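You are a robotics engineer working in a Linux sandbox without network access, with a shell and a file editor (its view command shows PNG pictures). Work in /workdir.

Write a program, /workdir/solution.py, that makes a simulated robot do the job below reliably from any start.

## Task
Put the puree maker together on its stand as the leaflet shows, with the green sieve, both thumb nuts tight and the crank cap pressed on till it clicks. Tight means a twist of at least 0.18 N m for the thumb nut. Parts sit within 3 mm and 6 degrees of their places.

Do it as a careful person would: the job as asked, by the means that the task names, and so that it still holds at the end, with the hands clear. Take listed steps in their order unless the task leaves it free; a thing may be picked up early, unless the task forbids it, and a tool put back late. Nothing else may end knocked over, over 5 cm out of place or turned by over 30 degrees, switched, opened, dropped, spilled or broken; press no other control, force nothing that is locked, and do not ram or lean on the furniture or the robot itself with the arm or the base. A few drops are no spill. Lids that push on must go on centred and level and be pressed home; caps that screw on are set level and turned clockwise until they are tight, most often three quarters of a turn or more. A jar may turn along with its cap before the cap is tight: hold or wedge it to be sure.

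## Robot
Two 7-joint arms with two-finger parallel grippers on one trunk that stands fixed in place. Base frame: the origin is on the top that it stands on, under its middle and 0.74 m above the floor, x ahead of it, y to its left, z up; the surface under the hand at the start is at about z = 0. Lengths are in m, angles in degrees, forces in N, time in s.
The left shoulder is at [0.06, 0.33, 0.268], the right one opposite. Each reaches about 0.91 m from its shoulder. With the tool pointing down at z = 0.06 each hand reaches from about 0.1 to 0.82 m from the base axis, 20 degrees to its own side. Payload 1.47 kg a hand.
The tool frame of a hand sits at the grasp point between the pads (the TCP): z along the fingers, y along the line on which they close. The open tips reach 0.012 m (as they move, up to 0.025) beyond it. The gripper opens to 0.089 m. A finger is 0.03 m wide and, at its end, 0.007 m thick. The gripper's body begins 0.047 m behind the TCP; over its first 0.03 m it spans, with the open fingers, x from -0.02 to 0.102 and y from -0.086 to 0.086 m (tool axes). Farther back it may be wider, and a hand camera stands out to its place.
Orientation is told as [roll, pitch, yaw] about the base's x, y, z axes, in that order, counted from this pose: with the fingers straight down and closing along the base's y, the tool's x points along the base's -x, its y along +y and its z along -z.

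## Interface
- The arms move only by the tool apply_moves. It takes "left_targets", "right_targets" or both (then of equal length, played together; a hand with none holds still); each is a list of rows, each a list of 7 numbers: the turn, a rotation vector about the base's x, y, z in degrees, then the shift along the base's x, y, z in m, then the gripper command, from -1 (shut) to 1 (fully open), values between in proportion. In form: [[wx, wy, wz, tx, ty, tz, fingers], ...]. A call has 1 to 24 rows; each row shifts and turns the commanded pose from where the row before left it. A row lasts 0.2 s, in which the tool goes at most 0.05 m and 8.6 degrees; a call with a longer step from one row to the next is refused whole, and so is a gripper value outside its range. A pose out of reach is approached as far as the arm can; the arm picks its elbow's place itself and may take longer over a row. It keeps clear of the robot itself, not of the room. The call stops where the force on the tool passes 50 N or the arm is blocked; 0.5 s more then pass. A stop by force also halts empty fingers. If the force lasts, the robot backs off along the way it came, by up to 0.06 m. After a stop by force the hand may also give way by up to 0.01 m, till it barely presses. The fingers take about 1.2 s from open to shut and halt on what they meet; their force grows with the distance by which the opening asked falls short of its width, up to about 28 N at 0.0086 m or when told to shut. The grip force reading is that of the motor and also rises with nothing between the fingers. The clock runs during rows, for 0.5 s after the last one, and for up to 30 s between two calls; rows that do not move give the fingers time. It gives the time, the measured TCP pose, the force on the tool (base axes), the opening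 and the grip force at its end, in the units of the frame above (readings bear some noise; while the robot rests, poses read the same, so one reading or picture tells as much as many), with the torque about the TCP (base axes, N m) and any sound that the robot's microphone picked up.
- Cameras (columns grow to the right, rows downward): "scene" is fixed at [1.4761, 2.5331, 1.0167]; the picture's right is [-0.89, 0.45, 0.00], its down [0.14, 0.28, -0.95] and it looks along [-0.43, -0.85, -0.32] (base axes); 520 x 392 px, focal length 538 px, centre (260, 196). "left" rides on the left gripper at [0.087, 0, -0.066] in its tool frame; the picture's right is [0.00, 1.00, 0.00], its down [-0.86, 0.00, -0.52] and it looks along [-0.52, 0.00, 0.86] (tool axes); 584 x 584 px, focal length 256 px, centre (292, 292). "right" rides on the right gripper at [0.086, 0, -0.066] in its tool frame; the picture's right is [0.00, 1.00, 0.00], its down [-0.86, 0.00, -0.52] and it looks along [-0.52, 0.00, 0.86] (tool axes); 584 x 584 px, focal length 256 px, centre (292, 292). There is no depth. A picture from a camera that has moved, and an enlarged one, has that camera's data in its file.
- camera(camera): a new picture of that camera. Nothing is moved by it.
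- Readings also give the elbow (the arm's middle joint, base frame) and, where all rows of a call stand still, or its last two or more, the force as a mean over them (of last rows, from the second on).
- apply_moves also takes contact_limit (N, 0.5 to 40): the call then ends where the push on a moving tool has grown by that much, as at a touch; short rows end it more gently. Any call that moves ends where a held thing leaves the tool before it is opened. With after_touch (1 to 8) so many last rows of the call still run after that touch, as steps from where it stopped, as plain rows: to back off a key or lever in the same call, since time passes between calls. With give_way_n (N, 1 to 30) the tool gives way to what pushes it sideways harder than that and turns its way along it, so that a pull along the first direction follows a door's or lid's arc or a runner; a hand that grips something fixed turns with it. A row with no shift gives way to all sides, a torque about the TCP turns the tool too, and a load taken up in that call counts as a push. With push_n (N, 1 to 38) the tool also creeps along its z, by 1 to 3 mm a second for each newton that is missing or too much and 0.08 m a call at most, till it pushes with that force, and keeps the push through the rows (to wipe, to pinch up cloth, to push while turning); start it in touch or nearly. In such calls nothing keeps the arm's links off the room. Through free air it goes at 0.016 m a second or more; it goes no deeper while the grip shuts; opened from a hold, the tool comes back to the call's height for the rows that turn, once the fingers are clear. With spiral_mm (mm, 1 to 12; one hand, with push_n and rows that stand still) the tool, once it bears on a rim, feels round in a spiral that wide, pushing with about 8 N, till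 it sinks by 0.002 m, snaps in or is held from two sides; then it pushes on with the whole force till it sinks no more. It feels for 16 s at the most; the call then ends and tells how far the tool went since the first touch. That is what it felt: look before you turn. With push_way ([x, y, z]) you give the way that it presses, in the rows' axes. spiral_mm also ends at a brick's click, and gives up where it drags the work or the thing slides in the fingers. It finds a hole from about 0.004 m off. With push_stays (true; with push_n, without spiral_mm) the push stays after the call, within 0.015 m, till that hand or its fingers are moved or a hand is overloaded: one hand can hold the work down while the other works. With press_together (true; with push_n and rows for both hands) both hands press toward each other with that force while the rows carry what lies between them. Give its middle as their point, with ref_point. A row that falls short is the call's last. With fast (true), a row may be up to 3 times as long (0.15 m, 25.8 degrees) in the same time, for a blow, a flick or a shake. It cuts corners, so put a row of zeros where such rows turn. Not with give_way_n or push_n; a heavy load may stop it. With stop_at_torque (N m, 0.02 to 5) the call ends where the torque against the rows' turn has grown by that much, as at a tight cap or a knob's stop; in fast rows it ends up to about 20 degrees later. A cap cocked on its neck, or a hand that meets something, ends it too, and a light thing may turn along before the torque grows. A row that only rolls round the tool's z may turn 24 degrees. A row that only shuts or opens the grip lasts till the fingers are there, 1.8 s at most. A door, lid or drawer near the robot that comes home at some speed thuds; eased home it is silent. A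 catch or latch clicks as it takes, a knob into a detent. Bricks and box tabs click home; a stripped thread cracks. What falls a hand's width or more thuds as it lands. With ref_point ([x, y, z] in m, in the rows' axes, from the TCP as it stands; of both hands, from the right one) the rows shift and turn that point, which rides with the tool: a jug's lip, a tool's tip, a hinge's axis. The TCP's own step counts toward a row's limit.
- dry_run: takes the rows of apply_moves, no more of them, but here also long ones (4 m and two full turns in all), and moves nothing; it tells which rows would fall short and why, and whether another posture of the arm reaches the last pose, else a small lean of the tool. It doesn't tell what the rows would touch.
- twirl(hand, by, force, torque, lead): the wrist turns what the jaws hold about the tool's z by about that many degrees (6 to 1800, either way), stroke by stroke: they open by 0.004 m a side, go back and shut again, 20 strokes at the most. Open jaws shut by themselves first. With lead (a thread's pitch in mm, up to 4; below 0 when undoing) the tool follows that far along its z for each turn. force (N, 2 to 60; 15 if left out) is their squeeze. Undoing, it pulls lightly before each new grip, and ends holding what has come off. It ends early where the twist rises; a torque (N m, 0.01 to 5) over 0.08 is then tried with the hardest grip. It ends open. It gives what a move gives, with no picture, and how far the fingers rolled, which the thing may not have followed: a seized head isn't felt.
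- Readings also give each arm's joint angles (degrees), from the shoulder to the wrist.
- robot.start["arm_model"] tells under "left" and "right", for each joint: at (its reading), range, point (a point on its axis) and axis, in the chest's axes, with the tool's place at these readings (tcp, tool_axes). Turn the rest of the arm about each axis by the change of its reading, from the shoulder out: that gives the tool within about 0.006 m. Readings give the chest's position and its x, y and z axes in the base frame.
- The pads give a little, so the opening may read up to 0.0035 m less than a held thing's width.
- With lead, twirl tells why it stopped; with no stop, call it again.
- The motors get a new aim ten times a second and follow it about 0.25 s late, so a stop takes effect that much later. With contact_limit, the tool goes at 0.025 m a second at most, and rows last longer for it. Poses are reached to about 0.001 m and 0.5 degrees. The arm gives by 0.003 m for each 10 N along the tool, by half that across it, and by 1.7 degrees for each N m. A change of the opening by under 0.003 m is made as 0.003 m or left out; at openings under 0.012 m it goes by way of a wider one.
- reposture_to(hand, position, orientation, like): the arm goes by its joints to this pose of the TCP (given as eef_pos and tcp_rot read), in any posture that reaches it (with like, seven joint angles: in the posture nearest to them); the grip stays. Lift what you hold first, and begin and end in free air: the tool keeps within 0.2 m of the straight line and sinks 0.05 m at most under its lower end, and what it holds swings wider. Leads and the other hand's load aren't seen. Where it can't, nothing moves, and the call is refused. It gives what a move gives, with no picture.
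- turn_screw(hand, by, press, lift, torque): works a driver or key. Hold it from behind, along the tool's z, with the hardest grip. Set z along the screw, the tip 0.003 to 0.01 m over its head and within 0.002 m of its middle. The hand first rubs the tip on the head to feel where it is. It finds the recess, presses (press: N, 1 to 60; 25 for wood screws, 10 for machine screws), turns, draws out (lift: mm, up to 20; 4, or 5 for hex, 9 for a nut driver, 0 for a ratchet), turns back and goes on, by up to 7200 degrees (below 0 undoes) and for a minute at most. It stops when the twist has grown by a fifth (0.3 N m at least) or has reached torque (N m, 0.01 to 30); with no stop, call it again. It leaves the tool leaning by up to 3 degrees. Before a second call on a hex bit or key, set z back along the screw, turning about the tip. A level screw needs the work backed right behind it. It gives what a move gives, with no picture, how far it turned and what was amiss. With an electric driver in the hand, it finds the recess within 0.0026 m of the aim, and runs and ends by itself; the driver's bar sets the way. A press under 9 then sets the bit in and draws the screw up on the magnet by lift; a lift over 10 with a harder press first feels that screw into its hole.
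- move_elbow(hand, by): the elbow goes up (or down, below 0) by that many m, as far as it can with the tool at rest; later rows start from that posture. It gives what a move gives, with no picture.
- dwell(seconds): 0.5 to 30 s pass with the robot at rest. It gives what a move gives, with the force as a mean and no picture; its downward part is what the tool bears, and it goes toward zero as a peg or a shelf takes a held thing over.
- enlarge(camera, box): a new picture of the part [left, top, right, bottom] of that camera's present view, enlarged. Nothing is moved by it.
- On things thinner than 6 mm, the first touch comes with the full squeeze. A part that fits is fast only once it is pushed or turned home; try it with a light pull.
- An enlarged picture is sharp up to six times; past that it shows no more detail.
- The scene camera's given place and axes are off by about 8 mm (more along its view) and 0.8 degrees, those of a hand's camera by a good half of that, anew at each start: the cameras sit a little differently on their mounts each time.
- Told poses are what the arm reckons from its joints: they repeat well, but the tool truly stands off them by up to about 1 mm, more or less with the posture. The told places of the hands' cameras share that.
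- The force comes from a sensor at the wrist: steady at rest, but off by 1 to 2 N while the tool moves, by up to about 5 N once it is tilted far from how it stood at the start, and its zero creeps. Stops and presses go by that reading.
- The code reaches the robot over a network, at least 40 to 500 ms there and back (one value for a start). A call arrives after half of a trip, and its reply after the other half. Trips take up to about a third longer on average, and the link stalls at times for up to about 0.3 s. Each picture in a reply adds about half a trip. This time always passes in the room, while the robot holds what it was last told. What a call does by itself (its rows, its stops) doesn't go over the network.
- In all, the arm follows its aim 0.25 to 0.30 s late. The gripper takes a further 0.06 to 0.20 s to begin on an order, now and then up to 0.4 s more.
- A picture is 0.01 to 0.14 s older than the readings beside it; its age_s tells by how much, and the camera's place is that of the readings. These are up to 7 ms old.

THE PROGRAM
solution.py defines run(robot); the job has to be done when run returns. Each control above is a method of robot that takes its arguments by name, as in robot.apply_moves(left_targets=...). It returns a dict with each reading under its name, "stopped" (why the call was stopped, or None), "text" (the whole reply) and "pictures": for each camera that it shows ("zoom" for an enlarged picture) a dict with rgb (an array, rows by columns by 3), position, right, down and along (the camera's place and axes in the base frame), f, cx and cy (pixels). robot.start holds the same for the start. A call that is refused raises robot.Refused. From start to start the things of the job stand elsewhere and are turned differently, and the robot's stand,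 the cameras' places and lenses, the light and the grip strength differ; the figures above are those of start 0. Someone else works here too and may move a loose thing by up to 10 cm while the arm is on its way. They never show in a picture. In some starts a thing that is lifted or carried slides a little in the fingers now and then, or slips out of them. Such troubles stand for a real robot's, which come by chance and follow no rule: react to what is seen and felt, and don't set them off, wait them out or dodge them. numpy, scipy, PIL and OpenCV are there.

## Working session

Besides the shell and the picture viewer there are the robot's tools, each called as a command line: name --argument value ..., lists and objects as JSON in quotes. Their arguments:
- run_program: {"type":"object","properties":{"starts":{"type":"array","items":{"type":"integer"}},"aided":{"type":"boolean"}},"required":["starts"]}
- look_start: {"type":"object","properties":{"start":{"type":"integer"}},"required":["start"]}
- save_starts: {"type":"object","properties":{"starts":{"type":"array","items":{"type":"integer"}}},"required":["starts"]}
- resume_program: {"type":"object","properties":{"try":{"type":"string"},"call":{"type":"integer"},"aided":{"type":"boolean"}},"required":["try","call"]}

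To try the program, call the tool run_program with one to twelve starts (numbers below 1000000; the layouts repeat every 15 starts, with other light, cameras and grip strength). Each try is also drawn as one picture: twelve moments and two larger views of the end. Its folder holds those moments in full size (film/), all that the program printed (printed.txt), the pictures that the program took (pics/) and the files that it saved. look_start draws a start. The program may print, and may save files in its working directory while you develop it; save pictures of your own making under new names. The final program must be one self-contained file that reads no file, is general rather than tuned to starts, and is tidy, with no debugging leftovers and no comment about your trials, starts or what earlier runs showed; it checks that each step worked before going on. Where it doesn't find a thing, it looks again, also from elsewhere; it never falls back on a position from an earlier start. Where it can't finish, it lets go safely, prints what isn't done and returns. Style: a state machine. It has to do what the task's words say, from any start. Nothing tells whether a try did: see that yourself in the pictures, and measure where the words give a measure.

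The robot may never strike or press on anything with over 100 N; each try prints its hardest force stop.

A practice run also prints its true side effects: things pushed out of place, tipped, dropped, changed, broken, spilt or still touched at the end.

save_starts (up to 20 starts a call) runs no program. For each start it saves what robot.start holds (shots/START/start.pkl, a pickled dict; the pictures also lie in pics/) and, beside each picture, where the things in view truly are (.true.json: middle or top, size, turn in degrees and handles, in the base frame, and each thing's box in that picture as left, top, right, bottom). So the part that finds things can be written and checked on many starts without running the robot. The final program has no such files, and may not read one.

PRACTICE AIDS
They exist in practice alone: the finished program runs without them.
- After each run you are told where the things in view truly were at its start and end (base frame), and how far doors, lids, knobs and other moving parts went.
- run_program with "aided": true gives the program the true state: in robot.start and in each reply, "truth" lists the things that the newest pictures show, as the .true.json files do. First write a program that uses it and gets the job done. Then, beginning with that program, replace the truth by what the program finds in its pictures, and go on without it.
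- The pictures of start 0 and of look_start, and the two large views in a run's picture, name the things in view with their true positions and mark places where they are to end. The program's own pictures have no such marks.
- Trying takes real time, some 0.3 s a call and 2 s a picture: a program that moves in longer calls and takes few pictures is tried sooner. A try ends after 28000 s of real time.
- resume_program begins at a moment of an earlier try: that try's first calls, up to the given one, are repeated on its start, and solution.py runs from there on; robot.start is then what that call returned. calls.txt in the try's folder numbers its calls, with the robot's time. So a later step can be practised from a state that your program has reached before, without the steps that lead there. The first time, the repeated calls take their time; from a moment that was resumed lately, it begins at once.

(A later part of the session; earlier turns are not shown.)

```bash
cd /workdir && cat src/a_base.py src/c_shape.py src/d_view.py
```

```text
"""Assemble the puree maker on its stand, in the order of the leaflet.

The hand cameras find the parts by colour and shape and measure them by fitting outline models.
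Each camera is calibrated on the stand before its hand is used.  A state machine (class Job)
fetches one part after the other, seats it by sight and feel, and checks it before going on.
Lengths are in metres, angles in radians unless a name says otherwise.
"""
from copy import copy
from dataclasses import dataclass, field, replace
from functools import cached_property, lru_cache
from itertools import chain, product

import cv2
import numpy as np
from scipy.spatial import Delaunay, cKDTree
from scipy.spatial.transform import Rotation

rad, deg = np.radians, np.degrees
UP = np.array([0.0, 0.0, 1.0])
TOOL_DOWN = np.diag([-1.0, 1.0, -1.0])


# ---------------------------------------------------------------- geometry

def norm(v):
    return np.sqrt(np.einsum("...i,...i", v, v))


def unit(v):
    return v / np.maximum(norm(v), 1e-12)[..., None]


def wrap(angle, period=2 * np.pi):
    return (angle + period / 2) % period - period / 2


def turn(axis, angle):
    """Rotation matrices about coordinate axis 0, 1 or 2, for one angle or an array of them."""
    angle = np.asarray(angle, float)
    i, j = (axis + 1) % 3, (axis + 2) % 3
    m = np.zeros(angle.shape + (3, 3))
    m[..., axis, axis] = 1
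    m[..., i, i] = m[..., j, j] = np.cos(angle)
    m[..., j, i] = np.sin(angle)
    m[..., i, j] = -m[..., j, i]
    return m


def rotvec(matrix):
    return Rotation.from_matrix(matrix).as_rotvec()


def rotmat(vector):
    return cv2.Rodrigues(np.asarray(vector, float))[0]


class Pose:
    """A rigid transform: position p and rotation R."""

    def __init__(self, p=(0, 0, 0), R=None):
        self.p = np.array(p, float)
        self.R = np.eye(3) if R is None else np.array(R, float)

    @staticmethod
    def level(x, y, z=0.0, yaw=0.0):
        return Pose((x, y, z), turn(2, yaw))

    def __matmul__(self, other):
        return Pose(self(other.p), self.R @ other.R)

    def __call__(self, points):
        return np.asarray(points) @ self.R.T + self.p

    def inverse(self):
        return Pose(-self.p @ self.R, self.R.T)

    def shifted(self, by):
        return Pose(self.p + by, self.R)

    def at_height(self, z):
        return Pose((self.p[0], self.p[1], z), self.R)

    def toward(self, other, share):
        return Pose(self.p + share * (other.p - self.p), rotmat(share * rotvec(other.R @ self.R.T)) @ self.R)

    @property
    def yaw(self):
        return np.arctan2(self.R[1, 0] - self.R[0, 1], self.R[0, 0] + self.R[1, 1])

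    @property
    def tilt(self):
        return np.arccos(np.clip(self.R[2, 2], -1, 1))


def tool_at(position, yaw):
    """The tool pointing down, its camera looking in the direction yaw."""
    return Pose(position, turn(2, yaw) @ TOOL_DOWN)


# ---------------------------------------------------------------- shapes

FAR, ALL, NEAR = -1, 0, 1
# Colour weights under which a face is brighter than what lies around it.
YELLOW, GREEN, RED, WHITE = (0.5, 0.5, -1.2), (-1, 1, 0), (1, -1.2, 0), (0, 0, 1)
STEEL, BLACK, PALE, BRIGHT = (-0.3, 0, 1), (-0.5, -0.5, 0), (1, 0, 0), (0.6, 0.6, 0)


def arc(radius, z, angles, x=0.0, y=0.0):
    return np.stack(np.broadcast_arrays(x + radius * np.cos(angles), y + radius * np.sin(angles), z), 1)


def disc(radius, z, x=0.0, y=0.0, sides=None):
    """A polygon whose sides touch the circle, the first of them facing +x."""
    sides = sides or 4 * int(np.clip(radius / 0.0012, 4, 18))
    return arc(radius / np.cos(np.pi / sides), z, (np.arange(sides) - 0.5) * 2 * np.pi / sides, x, y)


def hole(*args, **options):
    return disc(*args, **options)[::-1]


def slab(x0, x1, half_width, z, corner=0.0):
    quarter = np.linspace(0, np.pi / 2, 4 if corner else 1)
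    w = half_width - corner
    centres = [(x1 - corner, w), (x0 + corner, w), (x0 + corner, -w), (x1 - corner, -w)]
    return np.concatenate([arc(corner, z, quarter + k * np.pi / 2, *c) for k, c in enumerate(centres)])


@dataclass
class Solid:
    """A convex prism under a counter-clockwise outline; a clockwise outline is a hole.

    Its top edge shows in the given tone on the side named by rim, its lower edge if foot is set.
    With a taper its foot is so many times as wide as its top; it is nowhere thicker than `thick`.
    """
    top: np.ndarray
    low: float = 0.0
    tone: tuple = None
    rim: int = FAR
    foot: bool = False
    taper: float = 1.0
    thick: float = 1.0

    @property
    def filled(self):
        return cv2.contourArea(self.top[:, :2].astype(np.float32), oriented=True) > 0

    def below(self, points):
        """The points of its foot that belong to points of its top."""
        middle = self.top.mean(0)
        return np.c_[(middle + self.taper * (points - middle))[:, :2], np.maximum(self.low, points[:, 2] - self.thick)]

    @cached_property
    def corners(self):
        return np.r_[self.top, self.below(self.top)]

    def border(self):
        """Points along the outline and the outward normals there."""
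        sides = np.roll(self.top, -1, 0) - self.top
        spacing = np.clip(norm(sides).sum() / 40, 0.001, 0.006)
        counts = np.maximum(1, np.round(norm(sides) / spacing)).astype(int)
        shares = np.concatenate([(np.arange(n) + 0.5) / n for n in counts])
        sides = np.repeat(sides, counts, 0)
        return np.repeat(self.top, counts, 0) + shares[:, None] * sides, unit(np.cross(sides, UP))

    def skin(self):
        """Points all over its sides."""
        points = self.border()[0]
        feet = self.below(points)
        return np.concatenate(np.linspace(points, feet, 1 + round(norm(points - feet).max() / 0.009)))

    def edges(self):
        """The edges that show: their points, outward normals and side."""
        points, normals = self.border()
        yield points, normals, self.rim
        if self.foot:
            wall = points - self.below(points)
            yield points - wall, unit(normals - norm(wall[:, :2])[:, None] / wall[:, 2:] * UP), NEAR

    def covers(self, points):
        outline = (1000 * self.top[:, :2]).astype(np.float32)
        inside = [cv2.pointPolygonTest(outline, tuple(1000 * p[:2]), True) > -0.5 for p in points]
        return np.array(inside) & (points[:, 2] > self.low - 0.001) & (points[:, 2] < self.top[:, 2].max() + 0.001)


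@dataclass(eq=False)
class Rest:
    """A way of lying on the table: rolled about the thing's own axis, then tipped over about y (degrees)."""
    tip: float
    roll: float
    pose: Pose


class Shape:
    """The model of a thing, made of solids.

    It is searched for by its colour on a map of the given level and cell size.
    Its form repeats after so many degrees, 0 if it is round.  Fits start from each of its spins (degrees).
    Besides standing upright it can lie as given in `falls`, by tip and roll.
    The outlines in `lines` are further edges to fit, and no part of its bulk.
    """

    def __init__(self, colour, level, cell, repeat, *solids, spins=(0,), falls=(), lines=()):
        self.colour, self.level, self.cell, self.repeat = colour, level, cell, rad(repeat)
        self.spins = [Pose.level(0, 0, 0, spin) for spin in rad(spins)]
        self.solids = [solid for solid in solids if solid.filled]
        self.holes = [solid for solid in solids if not solid.filled]
        self.cloud = np.concatenate([solid.border()[0] for solid in self.solids])
        self.corners = np.concatenate([solid.corners for solid in self.solids])
        self.skin = np.concatenate([solid.skin() for solid in self.solids])
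        self.radius = norm(self.cloud[:, :2]).max()
        self.rests = [self.rest(*way) for way in ((0, 0), *falls)]
        edges = []
        for solid in (*solids, *lines):
            for line, normals, side in solid.edges() if solid.tone else ():
                free = np.ones(len(line), bool)
                for other in self.solids:
                    if other is not solid and solid.filled:
                        free &= ~other.covers(line)
                edges.append(np.c_[line, normals, np.tile((*solid.tone, side), (len(line), 1))][free])
        self.points, self.normals, self.tones, self.sides = np.split(np.concatenate(edges), [3, 6, 9], 1)

    def above(self, height):
        """The same shape with only those of its edges that lie above a height."""
        upper, kept = copy(self), self.points[:, 2] > height
        upper.points, upper.normals, upper.tones, upper.sides = (
            values[kept] for values in (self.points, self.normals, self.tones, self.sides))
        return upper

    def rest(self, tip, roll):
        R = turn(1, rad(tip)) @ turn(2, rad(roll))
        points = self.corners @ R.T
        return Rest(tip, roll, Pose(-points.min(0) - np.ptp(points, axis=0) * (0.5, 0.5, 0), R))

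    def yaws(self, rest, cell):
        """The directions in which it has to be tried on a map of that cell size."""
        period = 2 * np.pi if rest.tip % 180 else self.repeat
        return np.linspace(0, period, int(period * self.radius / (2.5 * cell)) + 1, False)

    def template(self, pose, eye, cell):
        """A kernel that answers to the thing's outline on a bare surround, as an eye sees it on the map."""
        def cells(points):
            rays = pose(points) - eye
            return (eye + rays * (self.level - eye[2]) / rays[:, 2:])[:, :2] / cell

        half = int(abs(cells(self.corners)).max()) + 6
        plan = np.zeros((2, 2 * half + 1, 2 * half + 1), np.uint8)
        mouths = [hole.top for hole in self.holes if (pose.inverse()(eye)[2] > 0) == (hole.top[0, 2] > 0)]
        for layer, outlines in zip(plan, ([solid.corners for solid in self.solids], mouths)):
            for outline in outlines:
                hull = cv2.convexHull(np.round(16 * (cells(outline) + half)).astype(np.int32))
                cv2.fillConvexPoly(layer, hull, 1, shift=4)
        inside = (cv2.distanceTransform(plan[0], cv2.DIST_L2, 3) > 1.2) & (plan[1] == 0)
        away = cv2.distanceTransform(1 - plan[0], cv2.DIST_L2, 3)
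        around = (away > 0.5) & (away < 4.5)
        return (inside / inside.sum() - around / around.sum()).astype(np.float32) / 2


PLATE_TOP, POST, STUD_TIP = 0.012, 0.085, 0.1428
ENDS = (-POST, POST)
LOBES = np.linspace(0, 2 * np.pi, 48, False)
BLADE = Pose(0.002 * UP, turn(0, rad(21)))(
    np.r_[arc(0.038, 0.0, rad(np.linspace(0, 72, 7))), [(0.008, 0.008, 0), (0.008, 0, 0)]])

STAND = Shape(
    "mint", 0.012, 0.005, 180,
    Solid(slab(-0.1148, 0.1148, 0.0648, 0.011, 0.025), 0, GREEN),
    Solid(disc(0.0422, 0.0176), 0.012, PALE), Solid(hole(0.038, 0.0176), 0.012, PALE),
    *(Solid(disc(0.0042, 0.0134, x, y), 0.012, (1, -1, 0), foot=True) for x in ENDS for y in (-0.042, 0.042)),
    *(Solid(disc(0.0074, 0.1117, x), 0.012, WHITE, NEAR) for x in ENDS),
    *(Solid(disc(0.004, STUD_TIP, x), 0.1117) for x in ENDS))
BOWL = Shape(
    "yellow", 0.045, 0.004, 0,
    Solid(disc(0.0497, 0.052), 0, YELLOW, foot=True, taper=0.724), Solid(hole(0.034, 0.003)),
    lines=[Solid(hole(0.047, 0.052), 0, BRIGHT)])
HOPPER = Shape(
    "light", 0.05, 0.004, 180,
    Solid(disc(0.064, 0.05), 0, WHITE, foot=True, taper=0.698), Solid(hole(0.04, 0.003)),
    *(Solid(slab(x, x + 0.023, 0.011, 0.0497), 0.044, WHITE) for x in (-POST, POST - 0.023)),
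    *(Solid(disc(0.013, 0.05, x), 0.044, WHITE, ALL) for x in ENDS),
    *(Solid(hole(0.0045, 0.05, x), 0.044, WHITE, ALL) for x in ENDS),
    spins=(0, -3, 3), lines=[Solid(hole(0.0612, 0.05), 0, WHITE), Solid(hole(0.035, 0.0), 0, WHITE, NEAR)])
SIEVE, COARSE_SIEVE = (
    Shape(colour, 0.003, 0.004, 0, Solid(disc(0.0408, 0.0027), 0.0003, tone, foot=True),
          Solid(disc(0.0065, 0.018)))
    for colour, tone in (("green", GREEN), ("red", RED)))
PADDLE = Shape(
    "dark", 0.012, 0.0025, 120,
    *(Solid(BLADE @ turn(2, rad(k)).T, 0, BLACK, ALL, thick=0.0025) for k in (0, 120, 240)),
    Solid(disc(0.012, 0.021)), Solid(disc(0.0055, 0.076), 0.021), Solid(disc(0.0027, 0.088), 0.076, STEEL, ALL),
    falls=[(111, 20)])
BAR = Shape(
    "light", 0.007, 0.0025, 180,
    Solid(slab(-POST, POST, 0.0076, 0.0067), 0, STEEL, ALL),
    Solid(disc(0.0123, 0.0158), 0, STEEL, ALL), Solid(hole(0.0063, 0.0158), 0, STEEL, ALL),
    *(Solid(disc(0.0114, 0.0073, x), 0, STEEL, ALL) for x in ENDS),
    *(Solid(hole(0.0045, 0.0073, x), 0, STEEL, ALL) for x in ENDS))
NUT = Shape(
    "dark", 0.012, 0.002, 45,
    Solid(arc(0.0137 + 0.0006 * np.cos(8 * LOBES), 0.0162, LOBES), 0.006, BLACK, foot=True), Solid(disc(0.008, 0.006)),
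    spins=(0, -15, 15), falls=[(90, 0), (180, 0)])
CRANK = Shape(
    "red", 0.012, 0.0025, 360,
    Solid(disc(0.012, 0.012), 0, RED, foot=True), Solid(hole(0.0051, 0.012, sides=6), 0, PALE, ALL),
    Solid(slab(0, 0.06, 0.008, 0.0068), 0.0008, RED, foot=True),
    Solid(disc(0.0098, 0.0375, 0.052), 0.007, RED), Solid(disc(0.005, 0.04, 0.052), 0.0375, taper=1.9),
    falls=[(90, 90), (90, -90), (154, 180)])
CAP = Shape(
    "light", 0.015, 0.002, 0,
    Solid(disc(0.0115, 0.0157), 0, STEEL, foot=True), Solid(disc(0.008, 0.019), 0.0157, taper=1.4),
    Solid(hole(0.005, 0.0)), falls=[(90, 0), (180, 0)])
CROCK = Shape("blue", 0.075, 0.005, 0, Solid(disc(0.073, 0.085), 0, STEEL))


# ---------------------------------------------------------------- seeing

WOOD = np.array([147.0, 110.0, 74.5], np.float32)
CUBE = np.array([(x, y, z) for x in (0, 1) for y in (0, 1) for z in (0, 1)])
BALL = np.concatenate([arc(np.cos(a), np.sin(a), rad(np.arange(0, 360, 30))) for a in rad([-60, -30, 0, 30, 60])])
NEARBY = 0.035
PLANAR = (0.01, 0.01, 1e-6, 1e-6, 1e-6, 0.3)
MAST = np.array([(0, 0, z, 0.045) for z in np.arange(0, 0.6, 0.04)])


def ramp(x, zero, one):
    return np.clip((x - zero) / (one - zero), 0, 1)


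def tip_depth(width):
    """How far the fingertips reach beyond the TCP at an opening."""
    return np.interp(width, [0, 0.011, 0.027, 0.045, 0.068, 0.089], [0.0247, 0.0253, 0.0252, 0.0238, 0.0197, 0.0124])


@lru_cache(maxsize=64)
def gripper_boxes(width):
    """The fingers and the body as boxes (lowest and highest corner) in the tool frame."""
    w, tip = width / 2, tip_depth(width)
    finger = np.array([[(-0.015, w, -0.05), (0.015, w + 0.007, tip)],
                       [(-0.015, w, -0.05), (0.015, w + 0.013, tip - 0.009)],
                       [(-0.017, w, -0.05), (0.017, w + 0.03, tip - 0.038)],
                       [(-0.02, w, -0.06), (0.02, w + 0.046, tip - 0.052)]])
    body = [[(-0.03, -0.052, -0.085), (0.03, 0.052, -0.047)]]
    return np.concatenate([finger, np.sort(finger * (1, -1, 1), 1), body])


def told_pose(picture):
    axes = np.c_[picture["right"], picture["down"], picture["along"]]
    return Pose(picture["position"], Rotation.from_matrix(axes).as_matrix())


class View:
    """One picture of a hand camera, with the spheres (x, y, z, radius) that the arms filled then."""

    def __init__(self, picture, hand, limbs):
        self.told = told_pose(picture)
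        self.f, self.centre = picture["f"], np.array([picture["cx"], picture["cy"]]) - 0.5
        self.raw = cv2.GaussianBlur(np.asarray(picture["rgb"], np.float32), (0, 0), 0.8)
        self.hand, self.tool, self.width, self.limbs = hand, hand.pose, hand.width, limbs

    @property
    def camera(self):
        return self.told @ self.hand.mount

    def pixels(self, local):
        return self.centre + self.f * local[..., :2] / np.maximum(local[..., 2:], 0.004)

    def project(self, points):
        return self.pixels(self.camera.inverse()(points))

    def sample(self, image, pixels):
        pixels = pixels.astype(np.float32)
        return cv2.remap(image, pixels[..., 0], pixels[..., 1], cv2.INTER_LINEAR)

    def cover(self, mask, points, margin=2):
        """Clear the mask where the convex hull of the points shows."""
        pixels = self.project(points).clip(-20000, 20000)
        hull = cv2.convexHull(np.round(pixels).astype(np.int32))
        cv2.fillConvexPoly(mask, hull, 0)
        cv2.polylines(mask, [hull], True, 0, 2 * margin)

    def open_part(self):
        """A mask of the pixels that the gripper does not hide."""
        mask = np.ones(self.raw.shape[:2], np.float32)
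        for low, high in gripper_boxes(self.width):
            self.cover(mask, self.tool(low + CUBE * (high - low)), 4)
        return mask

    def open_table(self):
        """A mask of the pixels that no part of the robot hides."""
        mask = self.open_part()
        mask[:2], mask[-2:], mask[:, :2], mask[:, -2:] = 0, 0, 0, 0
        for sphere in np.r_[self.limbs, MAST]:
            if self.camera.inverse()(sphere[:3])[2] > sphere[3] + 0.03:
                self.cover(mask, sphere[:3] + sphere[3] * BALL)
        return mask

    @cached_property
    def colours(self):
        """How much each pixel belongs to each class of colour."""
        rgb = self.raw * self.hand.gain
        log, light = np.log(rgb + 8), rgb.mean(2)
        a, b = log[..., 0] - log[..., 1], log[..., 2] - log[..., 1]
        found = {
            "yellow": ramp(b, -0.65, -0.9) * ramp(a, -0.2, -0.05),
            "red": ramp(a, 0.42, 0.6),
            "green": ramp(a, -0.1, -0.3) * ramp(b, -0.15, -0.23),
            "mint": ramp(a, -0.11, -0.19) * ramp(b, -0.25, -0.17) * ramp(b, 0.1, 0.02) * ramp(light, 55, 75),
            "blue": ramp(b - a, 0.2, 0.4) * ramp(b, 0.05, 0.12)}
        plain = 1 - np.max(list(found.values()), 0)
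        warm = ramp(a - b, 0.2, 0.45)
        found["dark"] = plain * np.maximum((1 - warm) * ramp(light, 105, 80), ramp(light, 55, 40))
        found["light"] = plain * (1 - warm) * ramp(light, 80, 105)
        found["wood"] = plain * warm * ramp(light, 40, 55)
        return found

    def edges(self, shape, local, reach, mask):
        """Search across the shape's visible edges, the shape standing at `local` in the camera frame.

        Gives the model points, the edge pixels, their normals, and where an edge was found.
        """
        points, normals = local(shape.points), shape.normals @ local.R.T
        facing = -(unit(points) * normals).sum(1)
        pixels = self.pixels(points)
        along = unit(self.pixels(points + 1e-4 * np.cross(local.R[:, 2], normals)) - pixels)
        across = along[:, ::-1] * (1, -1)
        across *= np.sign(((self.pixels(points + 1e-4 * normals) - pixels) * across).sum(1))[:, None]
        span = np.clip(reach * self.f / np.median(points[:, 2]), 3, 60)
        steps = np.arange(-span - 1, span + 1.1, 0.5)
        usable = (shape.sides[:, 0] * facing > -0.03) & (self.sample(mask, pixels[None])[0] > 0.99)
        lines = pixels[:, None] + across[:, None] * steps[:, None]
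        colours = sum(self.sample(self.raw, lines + k * along[:, None]) for k in (-1.5, 0, 1.5)) / 3
        profile = (colours * self.hand.gain * shape.tones[:, None]).sum(2)
        clear = self.sample(mask, lines) > 0.99
        drop = (profile[:, :-4] - profile[:, 4:]) * clear[:, :-4] * clear[:, 4:]
        steps, rows = steps[2:-2], np.arange(len(points))
        best = np.argmax(drop * np.exp(-0.5 * (steps / span) ** 2), 1).clip(1, len(steps) - 2)
        a, b, c = (drop[rows, best + k] for k in (-1, 0, 1))
        offset = steps[best] + 0.5 * np.clip((c - a) / np.maximum(2 * (2 * b - a - c), 1e-6), -1, 1)
        strong = b > np.minimum(5, 1.5 + 0.05 * colours.mean((1, 2)))
        return shape.points[usable], (pixels + across * offset[:, None])[usable], across[usable], strong[usable]


def fit(shape, views, place, spread, reaches):
    """Fit the parameters x of place(x, view), the shape's pose in that view's camera frame.

    They start at 0 with the given spread.  Gives them, and the share of the edges that agree.
    """
    x, spread = np.zeros(len(spread)), np.array(spread)
    masks = [view.open_part() for view in views]
    for reach in reaches:
        found = [view.edges(shape, place(x, view), reach, mask) for view, mask in zip(views, masks)]
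        strong = np.concatenate([edges[3] for edges in found])
        if strong.sum() < 10:
            return x, 0.0
        scale = np.concatenate([np.full(len(edges[0]), place(x, view).p[2] / view.f)
                                for view, edges in zip(views, found)])

        def misses(x):
            return scale * np.concatenate([((view.pixels(place(x, view)(points)) - at) * normals).sum(1)
                                           for view, (points, at, normals, _) in zip(views, found)])

        noise = np.maximum(0.5 * scale, 0.0001)
        for _ in range(4):
            miss = misses(x)
            slope = np.stack([(misses(x + 1e-3 * step) - miss) / 1e-3 for step in np.diag(spread)], 1)
            weight = strong / noise ** 2 / (1 + (miss / np.maximum(noise, reach / 4)) ** 2) ** 2
            weight *= 30 * len(views) / strong.sum()
            x = x - spread * np.linalg.solve(slope.T * weight @ slope + np.eye(len(x)),
                                             slope.T * weight @ miss + x / spread)
    return x, np.mean(strong & (abs(misses(x)) < 3 * noise + 0.0001))


def nudge(x):
    """The pose given by a shift and a rotation vector."""
    return Pose(x[:3], rotmat(x[3:6]))


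def locate(shape, views, guess, spread=PLANAR, reaches=(0.006, 0.003, 0.0015, 0.0007, 0.0005)):
    """A shape's pose near a guess, and the share of its edges that agree."""
    spread = np.array(spread) * (1, 1, 1, 1, 1, 1 if shape.repeat else 1e-6)
    found = []
    for start in (guess @ spin for spin in shape.spins):
        x, quality = fit(shape, views, lambda x, view: view.camera.inverse() @ start @ nudge(x), spread, reaches)
        found.append((start @ nudge(x), quality))
    return max(found, key=lambda item: item[1])
```

```bash
cd /workdir && cat src/e_scene.py src/f_hand.py
```

```text
# ---------------------------------------------------------------- the table

def sheet(across, up):
    """Points in the plane of the leaflet, whose frame lies mid its lower edge with x to the back."""
    across, up = (grid.ravel() for grid in np.meshgrid(across, up))
    return np.c_[0.155 * up, 0.21 * across, 0.265 * up]


LEAFLET_HULL = np.r_[sheet([-1, 1], [0, 1]), slab(0, 0.2, 0.21, 0.0)]
LEAFLET_CLOUD = np.r_[sheet(np.linspace(-1, 1, 22), np.linspace(0, 1, 18)), Solid(slab(0, 0.2, 0.21, 0.01)).border()[0]]


def find_leaflet(views, stand):
    """The pose of the leaflet, which faces the stand, and how well it fits."""
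    maps = [(view.colours["light"] - view.colours["wood"]) * view.open_table() for view in views]

    def best(candidates, inset):
        span = np.linspace(0.05, 0.95, 6)
        inner = np.r_[sheet([inset - 1, 1 - inset], span), sheet(2 * span - 1, [inset, 1 - inset])]
        outer = np.r_[sheet([-inset - 1, 1 + inset], span), sheet(2 * span - 1, [-inset, 1 + inset])]
        points = np.r_[inner, outer * (1, 1, 0) + np.maximum(outer[:, 2:], 0) * UP]
        points = points @ np.swapaxes(turn(2, candidates[:, 2]), 1, 2) + candidates[:, None] * (1, 1, 0)
        seen = sum(view.sample(paper, view.project(points)) for view, paper in zip(views, maps))
        scores = (seen[:, :len(inner)] - seen[:, len(inner):]).mean(1)
        return candidates[scores.argmax()], scores.max()

    way, distance, skew = (grid.ravel() for grid in np.meshgrid(
        rad(np.arange(0, 360, 6)), np.arange(0.12, 0.5, 0.03), rad(np.arange(-48, 49, 8))))
    found, score = best(np.c_[stand.p[:2] + distance[:, None] * np.c_[np.cos(way), np.sin(way)], way + skew], 0.15)
    around = np.stack(np.meshgrid(*[np.arange(-3, 4)] * 3), -1).reshape(-1, 3)
    for step in (0.008, 0.003):
        found, _ = best(found + around * (step, step, 3 * step), 10 * step)
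    return Pose.level(*found[:2], 0, found[2]), score


@dataclass(eq=False)
class Thing:
    """A thing, where it is, and how it lies there; its rest is None while that is in doubt."""
    name: str
    shape: Shape
    rest: Rest
    pose: Pose = None
    mounted: bool = False
    false_spots: list = field(default_factory=list)

    @property
    def hulls(self):
        return [self.pose(solid.corners) for solid in self.shape.solids]

    @property
    def cloud(self):
        return self.pose(self.shape.corners if self.pose.tilt > 0.5 else self.shape.cloud)

    @property
    def skin(self):
        return self.pose(self.shape.skin)

    @property
    def middle(self):
        return self.pose(self.rest.pose.inverse().p) if self.rest else self.cloud.mean(0)


class Scene:
    """What is known of the things on the table."""

    def __init__(self, feet):
        self.leaflet, self.feet = None, feet
        self.columns = np.concatenate([disc(radius, z, *foot, sides=40) for z in np.arange(0.02, 0.2, 0.03)
                                       for foot, radius in [((0, 0), 0.038)] + [(foot, 0.072) for foot in feet]])
        self.things = [Thing(name, shape, shape.rests[0]) for name, shape in (
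            ("stand", STAND), ("crock", CROCK), ("hopper", HOPPER), ("bowl", BOWL), ("green sieve", SIEVE),
            ("red sieve", COARSE_SIEVE), ("bridge bar", BAR), ("paddle", PADDLE), ("crank", CRANK),
            ("first thumb nut", NUT), ("second thumb nut", NUT), ("crank cap", CAP))]
        self.stand = self.things[0]
        self.stand.mounted = True

    def __getitem__(self, name):
        return next(thing for thing in self.things if thing.name == name)

    def floor(self, points):
        """The height of what is under points: the stand's plate or the table."""
        beyond = np.maximum(0, abs(self.stand.pose.inverse()(points)[..., :2]) - (0.09, 0.04))
        return PLATE_TOP * (norm(beyond) < 0.0255)

    def match(self, shape, rests, views, masks, middle, half, cell=None):
        """The best score, pose and rest of a shape lying within a square about a point.

        Only in a small square is it known from where the views see it, so that its sides count.
        """
        cell, middle, loose = cell or shape.cell, middle * (1, 1, 0), shape is not STAND
        steps = np.arange(-half - shape.radius - 0.03, half + shape.radius + 0.03, cell)
        grid = np.stack(np.broadcast_arrays(middle[0] + steps, middle[1] + steps[:, None], 0), -1)
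        grid[..., 2] = self.floor(grid) if loose else 0
        maps = [view.colours[shape.colour] - view.colours["wood"] - loose * view.colours["mint"] for view in views]
        plans = np.array([view.sample(shown * mask, view.project(grid + shape.level * UP))
                          for view, shown, mask in zip(views, maps, masks)])
        rows, columns = np.nonzero(plans.max(0) > 0.5)
        best = 0.0, Pose(), rests[0]
        if not len(rows):
            return best
        pad = int(shape.radius / cell) + 6
        part = np.s_[max(rows.min() - pad, 0):rows.max() + pad, max(columns.min() - pad, 0):columns.max() + pad]
        allowed = (abs(grid[part] - middle)[..., :2] <= half).all(2)
        eyes = [view.camera.p - middle if half <= NEARBY else 10 * UP for view in views]
        for rest in rests:
            for yaw in shape.yaws(rest, cell):
                pose = Pose.level(0, 0, 0, yaw) @ rest.pose
                scores = allowed * np.mean([
                    cv2.filter2D(plan[part], -1, shape.template(pose, eye, cell), borderType=cv2.BORDER_CONSTANT)
                    for plan, eye in zip(plans, eyes)], 0)
                if scores.max() > best[0]:
                    best = scores.max(), pose.shifted(grid[part].reshape(-1, 3)[scores.argmax()]), rest
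        return best

    def search(self, thing, views, masks, middle=None, half=0.6, least=0.6):
        """Where a thing shows best in the views, or None; by default anywhere below the cameras."""
        shape, found = thing.shape, []
        rests = [thing.rest] if thing.rest else shape.rests
        for view, mask in zip(views, masks):
            mask = mask.copy()
            for spot in thing.false_spots:
                view.cover(mask, spot)
            around = view.camera.p if middle is None else middle
            score, pose, rest = self.match(shape, rests, [view], [mask], around, half)
            if score > 0.45 and half > NEARBY:
                score, pose, rest = self.match(shape, rests, [view], [mask], pose(rest.pose.inverse().p), NEARBY)
            found.append((score, pose, rest, view))
        score, pose, rest, view = max(found, key=lambda item: item[0])
        if score < least:
            return None
        refined, quality = (pose, 0) if rest.tip else locate(shape, [view], pose)
        return refined if quality > 0.5 else pose

    def find_stand(self, views):
        """Find the stand and the leaflet, whose side of it is its back; False unless both show."""
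        pose = self.search(self.stand, views, [view.open_table() for view in views])
        if pose is None:
            return False
        self.leaflet, score = find_leaflet(views, pose)
        note("leaflet", score)
        self.stand.pose = pose @ Pose.level(0, 0, 0, np.pi * (pose.inverse()(self.leaflet.p)[1] < 0))
        return score > 2

    def update(self, views):
        """Find the things on the table: where they were, else close by, else anywhere; large ones first.

        Gives those that have turned up or moved.
        """
        masks, moved = [view.open_table() for view in views], []

        def cover(hulls):
            for (view, mask), hull in product(zip(views, masks), hulls):
                view.cover(mask, hull)

        def shows(thing):
            return max(view.sample(mask, view.project(thing.cloud[None])).mean() for view, mask in zip(views, masks))

        cover([self.leaflet(LEAFLET_HULL)])
        cover([hull for thing in self.things if thing.mounted for hull in thing.hulls if hull[:, 2].max() > PLATE_TOP])
        pending = [thing for thing in self.things if not thing.mounted]
        for half in (0.015, 0.13, None):
            for thing in [thing for thing in pending if (thing.pose is None) == (half is None)]:
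                before, shape = thing.pose, thing.shape
                if before is None:
                    found = self.search(thing, views, masks)
                else:
                    found = self.search(thing, views, masks, thing.middle, half, 0.6 if shows(thing) > 0.9 else 0.8)
                if found is None:
                    continue
                if before and found.tilt < 0.5:
                    spin = wrap(found.yaw - before.yaw, shape.repeat) if shape.repeat else 0
                    found = Pose.level(*found.p, before.yaw + spin)
                if before is None or norm(found(shape.cloud) - before(shape.cloud)).max() > 0.012:
                    moved.append(thing)
                thing.pose = found
                pending.remove(thing)
                cover(thing.hulls)
        return moved

    def obstacles(self, but=None):
        """Points on all things but one."""
        skins = [thing.skin for thing in self.things if thing.pose and thing is not but]
        return np.concatenate(skins + [self.leaflet(LEAFLET_CLOUD), self.columns])

    def free_spots(self, thing, count):
        """Poses at the best few places on the table with room all round for a thing and the hand."""
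        known = np.array([*self.feet, self.leaflet.p[:2], *(other.pose.p[:2] for other in self.things if other.pose)])
        spots = np.stack(np.meshgrid(np.arange(0, 0.7, 0.02), np.arange(-0.7, 0.7, 0.02)), -1).reshape(-1, 2)
        spots = spots[Delaunay(known).find_simplex(spots) >= 0]
        points = np.r_[self.obstacles(but=thing), self.stand.pose.at_height(0.07)(HOPPER.cloud)]
        room = np.min([cKDTree(points[points[:, 2] > z, :2]).query(spots)[0] - max(thing.shape.radius + 0.025, need)
                       for z, need in ((-1, 0.05), (0.06, 0.09))], 0)
        reach = np.min([abs(norm(spots - foot) - 0.38) for foot in self.feet], 0)
        merit = 4 * np.minimum(room, 0.03) - reach - 0.3 * norm(spots - self.stand.pose.p[:2])
        chosen = []
        for spot in spots[np.argsort(-merit)][room[np.argsort(-merit)] > -0.015]:
            if len(chosen) < count and all(norm(spot - other) > 0.05 for other in chosen):
                chosen.append(spot)
        return [Pose.level(*spot, 0, yaw) for spot in chosen for yaw in rad(np.arange(0, 360, 45))]


# ---------------------------------------------------------------- the hands

FULL_OPENING = 0.089
CEILING = 0.305  # Nothing on the table stands nearly as high.
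SIDES = {"left": 1, "right": -1}
# Parked, each hand is out at its side and the shoulder's housing points to the back.
PARKED = {"left": rad([-70, 0, 160, 85, 0, 95, 0]), "right": rad([-90, 0, 0, 85, 0, 95, 0])}


class Hand:
    """One arm with its gripper and camera, its latest readings and sound, and the postures that did not work out."""

    def __init__(self, robot, side, team):
        self.robot, self.side, self.team = robot, side, team
        self.arm = Arm(robot.start["arm_model"][side], robot.start["chest position"])
        self.mount, self.gain, self.stand = Pose(), np.ones(3, np.float32), None
        self.shunned, self.sound = [], None
        self.read(robot.start)
        self.grip = min(1.0, 2 * self.width / FULL_OPENING - 1)
        self.first_picture = robot.start["pictures"][side]
        self.lens = self.pose.inverse() @ told_pose(self.first_picture)

    def read(self, reply):
        side = self.side
        turned = Rotation.from_euler("xyz", reply[side + "_tcp_rot"], degrees=True)
        self.pose = Pose(reply[side + "_eef_pos"], turned.as_matrix() @ TOOL_DOWN)
        self.q = rad(reply[side + "_joint angles"]) * self.arm.sign
        self.force, self.width = np.array(reply[side + "_contact_force"]), reply[side + "_width"]
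        self.reply, self.sound = reply, reply.get("heard") or self.sound

    def call(self, control, **arguments):
        """Run a control of the robot; True unless it was stopped."""
        self.read(getattr(self.robot, control)(**arguments))
        return not self.reply["stopped"]

    def rows(self, path, step):
        rows, here = [], self.pose
        for goal in path:
            shift, spin = goal.p - here.p, deg(rotvec(goal.R @ here.R.T))
            count = int(max(1, np.ceil(norm(shift) / step), np.ceil(norm(spin) / 8)))
            rows += [np.r_[spin / count, shift / count, self.grip].tolist()] * count
            here = goal
        return rows

    def play(self, rows, **options):
        return all(self.call("apply_moves", **{self.side + "_targets": rows[i:i + 24]}, **options)
                   for i in range(0, len(rows), 24))

    def move(self, *path, step=0.04, **options):
        """Follow a path of poses; True if the hand got to its end."""
        return self.play(self.rows(path, step), **options) and self.near(path[-1], 0.004, 2.5)

    def stay(self, count=1, **options):
        return self.play([[0, 0, 0, 0, 0, 0, self.grip]] * count, **options)

    def can_follow(self, *path):
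        rows = [[*deg(rotvec(b.R @ a.R.T)).tolist(), *(b.p - a.p).tolist(), self.grip]
                for a, b in zip((self.pose, *path), path)]
        try:
            return "fall short" not in self.robot.dry_run(**{self.side + "_targets": rows})["text"]
        except self.robot.Refused:
            return False

    def touch(self, goal, gently=False):
        """Go slowly toward a pose; True if something was met on the way."""
        step, force = (0.002, 3) if gently else (0.04, 5)
        return not self.play(self.rows([goal], step), contact_limit=force)

    def near(self, goal, distance, angle):
        return norm(goal.p - self.pose.p) < distance and norm(rotvec(goal.R @ self.pose.R.T)) < rad(angle)

    def set_opening(self, width):
        self.grip = float(np.clip(2 * width / FULL_OPENING - 1, -1, 1))
        self.stay()

    def reposture(self, q):
        """Go by the joints to a posture, by way of upright ones if the arm would dip; False if that fails."""
        def upright(q):
            return np.array([q[0], 0, q[2], rad(85), 0, rad(95), q[6]])

        def lowest(stops):
            return min(CEILING, *(self.arm.lowest(np.linspace(a, b, 25)) for a, b in zip(stops, stops[1:])))

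        stops = max(([self.q, *vias, q] for vias in (
            [], [upright(q)], [upright(self.q)], [upright(self.q), upright(q)])), key=lowest)
        note("  reposture", self.side, len(stops), lowest(stops), deg(self.q).round(), deg(q).round()) if lowest(stops) < CEILING else None
        return all(self.swing_to(stop) for stop in stops[1:])

    def swing_to(self, q):
        """Turn the joints evenly to a posture, in legs that keep the tool near a straight line."""
        track = self.arm.forward(np.linspace(self.q, q, 25))[2]
        legs = int(np.ceil(np.sqrt(norm(track - np.linspace(track[0], track[-1], 25)).max() / 0.1)))
        for via in np.linspace(self.q, q, legs + 1)[1:]:
            goal = self.arm.tool(via)
            try:
                if not self.call("reposture_to", hand=self.side, position=goal.p.tolist(),
                                 orientation=Rotation.from_matrix(goal.R @ TOOL_DOWN).as_euler("xyz", True).tolist(),
                                 like=deg(via * self.arm.sign).tolist()):
                    return False
            except self.robot.Refused:
                return False
        return True

    def balance(self, views):
        """Set the camera's colour gain by the wood of the table."""
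        table = np.stack(np.meshgrid(np.arange(0.1, 0.5, 0.01), np.arange(-0.4, 0.4, 0.01), 0), -1).reshape(1, -1, 3)
        rgb = np.concatenate([view.sample(view.raw, view.project(table))[0] for view in views])
        self.gain = WOOD / np.median(rgb[(rgb[:, 0] > 1.08 * rgb[:, 1]) & (rgb[:, 1] > 1.08 * rgb[:, 2])], 0)

    def frame(self, points, margin):
        """The square part of the camera's picture that shows the points."""
        picture = self.first_picture
        local = (self.pose @ self.lens @ self.mount).inverse()(points)
        scale, size = picture["f"] / np.maximum(local[:, 2:], 0.02), len(picture["rgb"])
        pixels = (picture["cx"], picture["cy"]) + scale * local[:, :2]
        low, high = (pixels - scale * margin).min(0).clip(0, size), (pixels + scale * margin).max(0).clip(0, size)
        width = int(np.clip((high - low).max(), size / 6 + 1, size))
        left, top = np.clip((low + high - width) / 2, 0, size - width).astype(int).tolist()
        return [left, top, left + width, top + width]

    def look(self, points=None, margin=0.008):
        """A view of the hand's camera, enlarged on the points if some are given."""
        if points is None:
            picture = self.robot.camera(camera=self.side)["pictures"][self.side]
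        else:
            picture = self.robot.enlarge(camera=self.side, box=self.frame(points, margin))["pictures"]["zoom"]
        self.pose = told_pose(picture) @ self.lens.inverse()
        return View(picture, self, np.concatenate([hand.arm.limbs(hand.q) for hand in self.team]))
```

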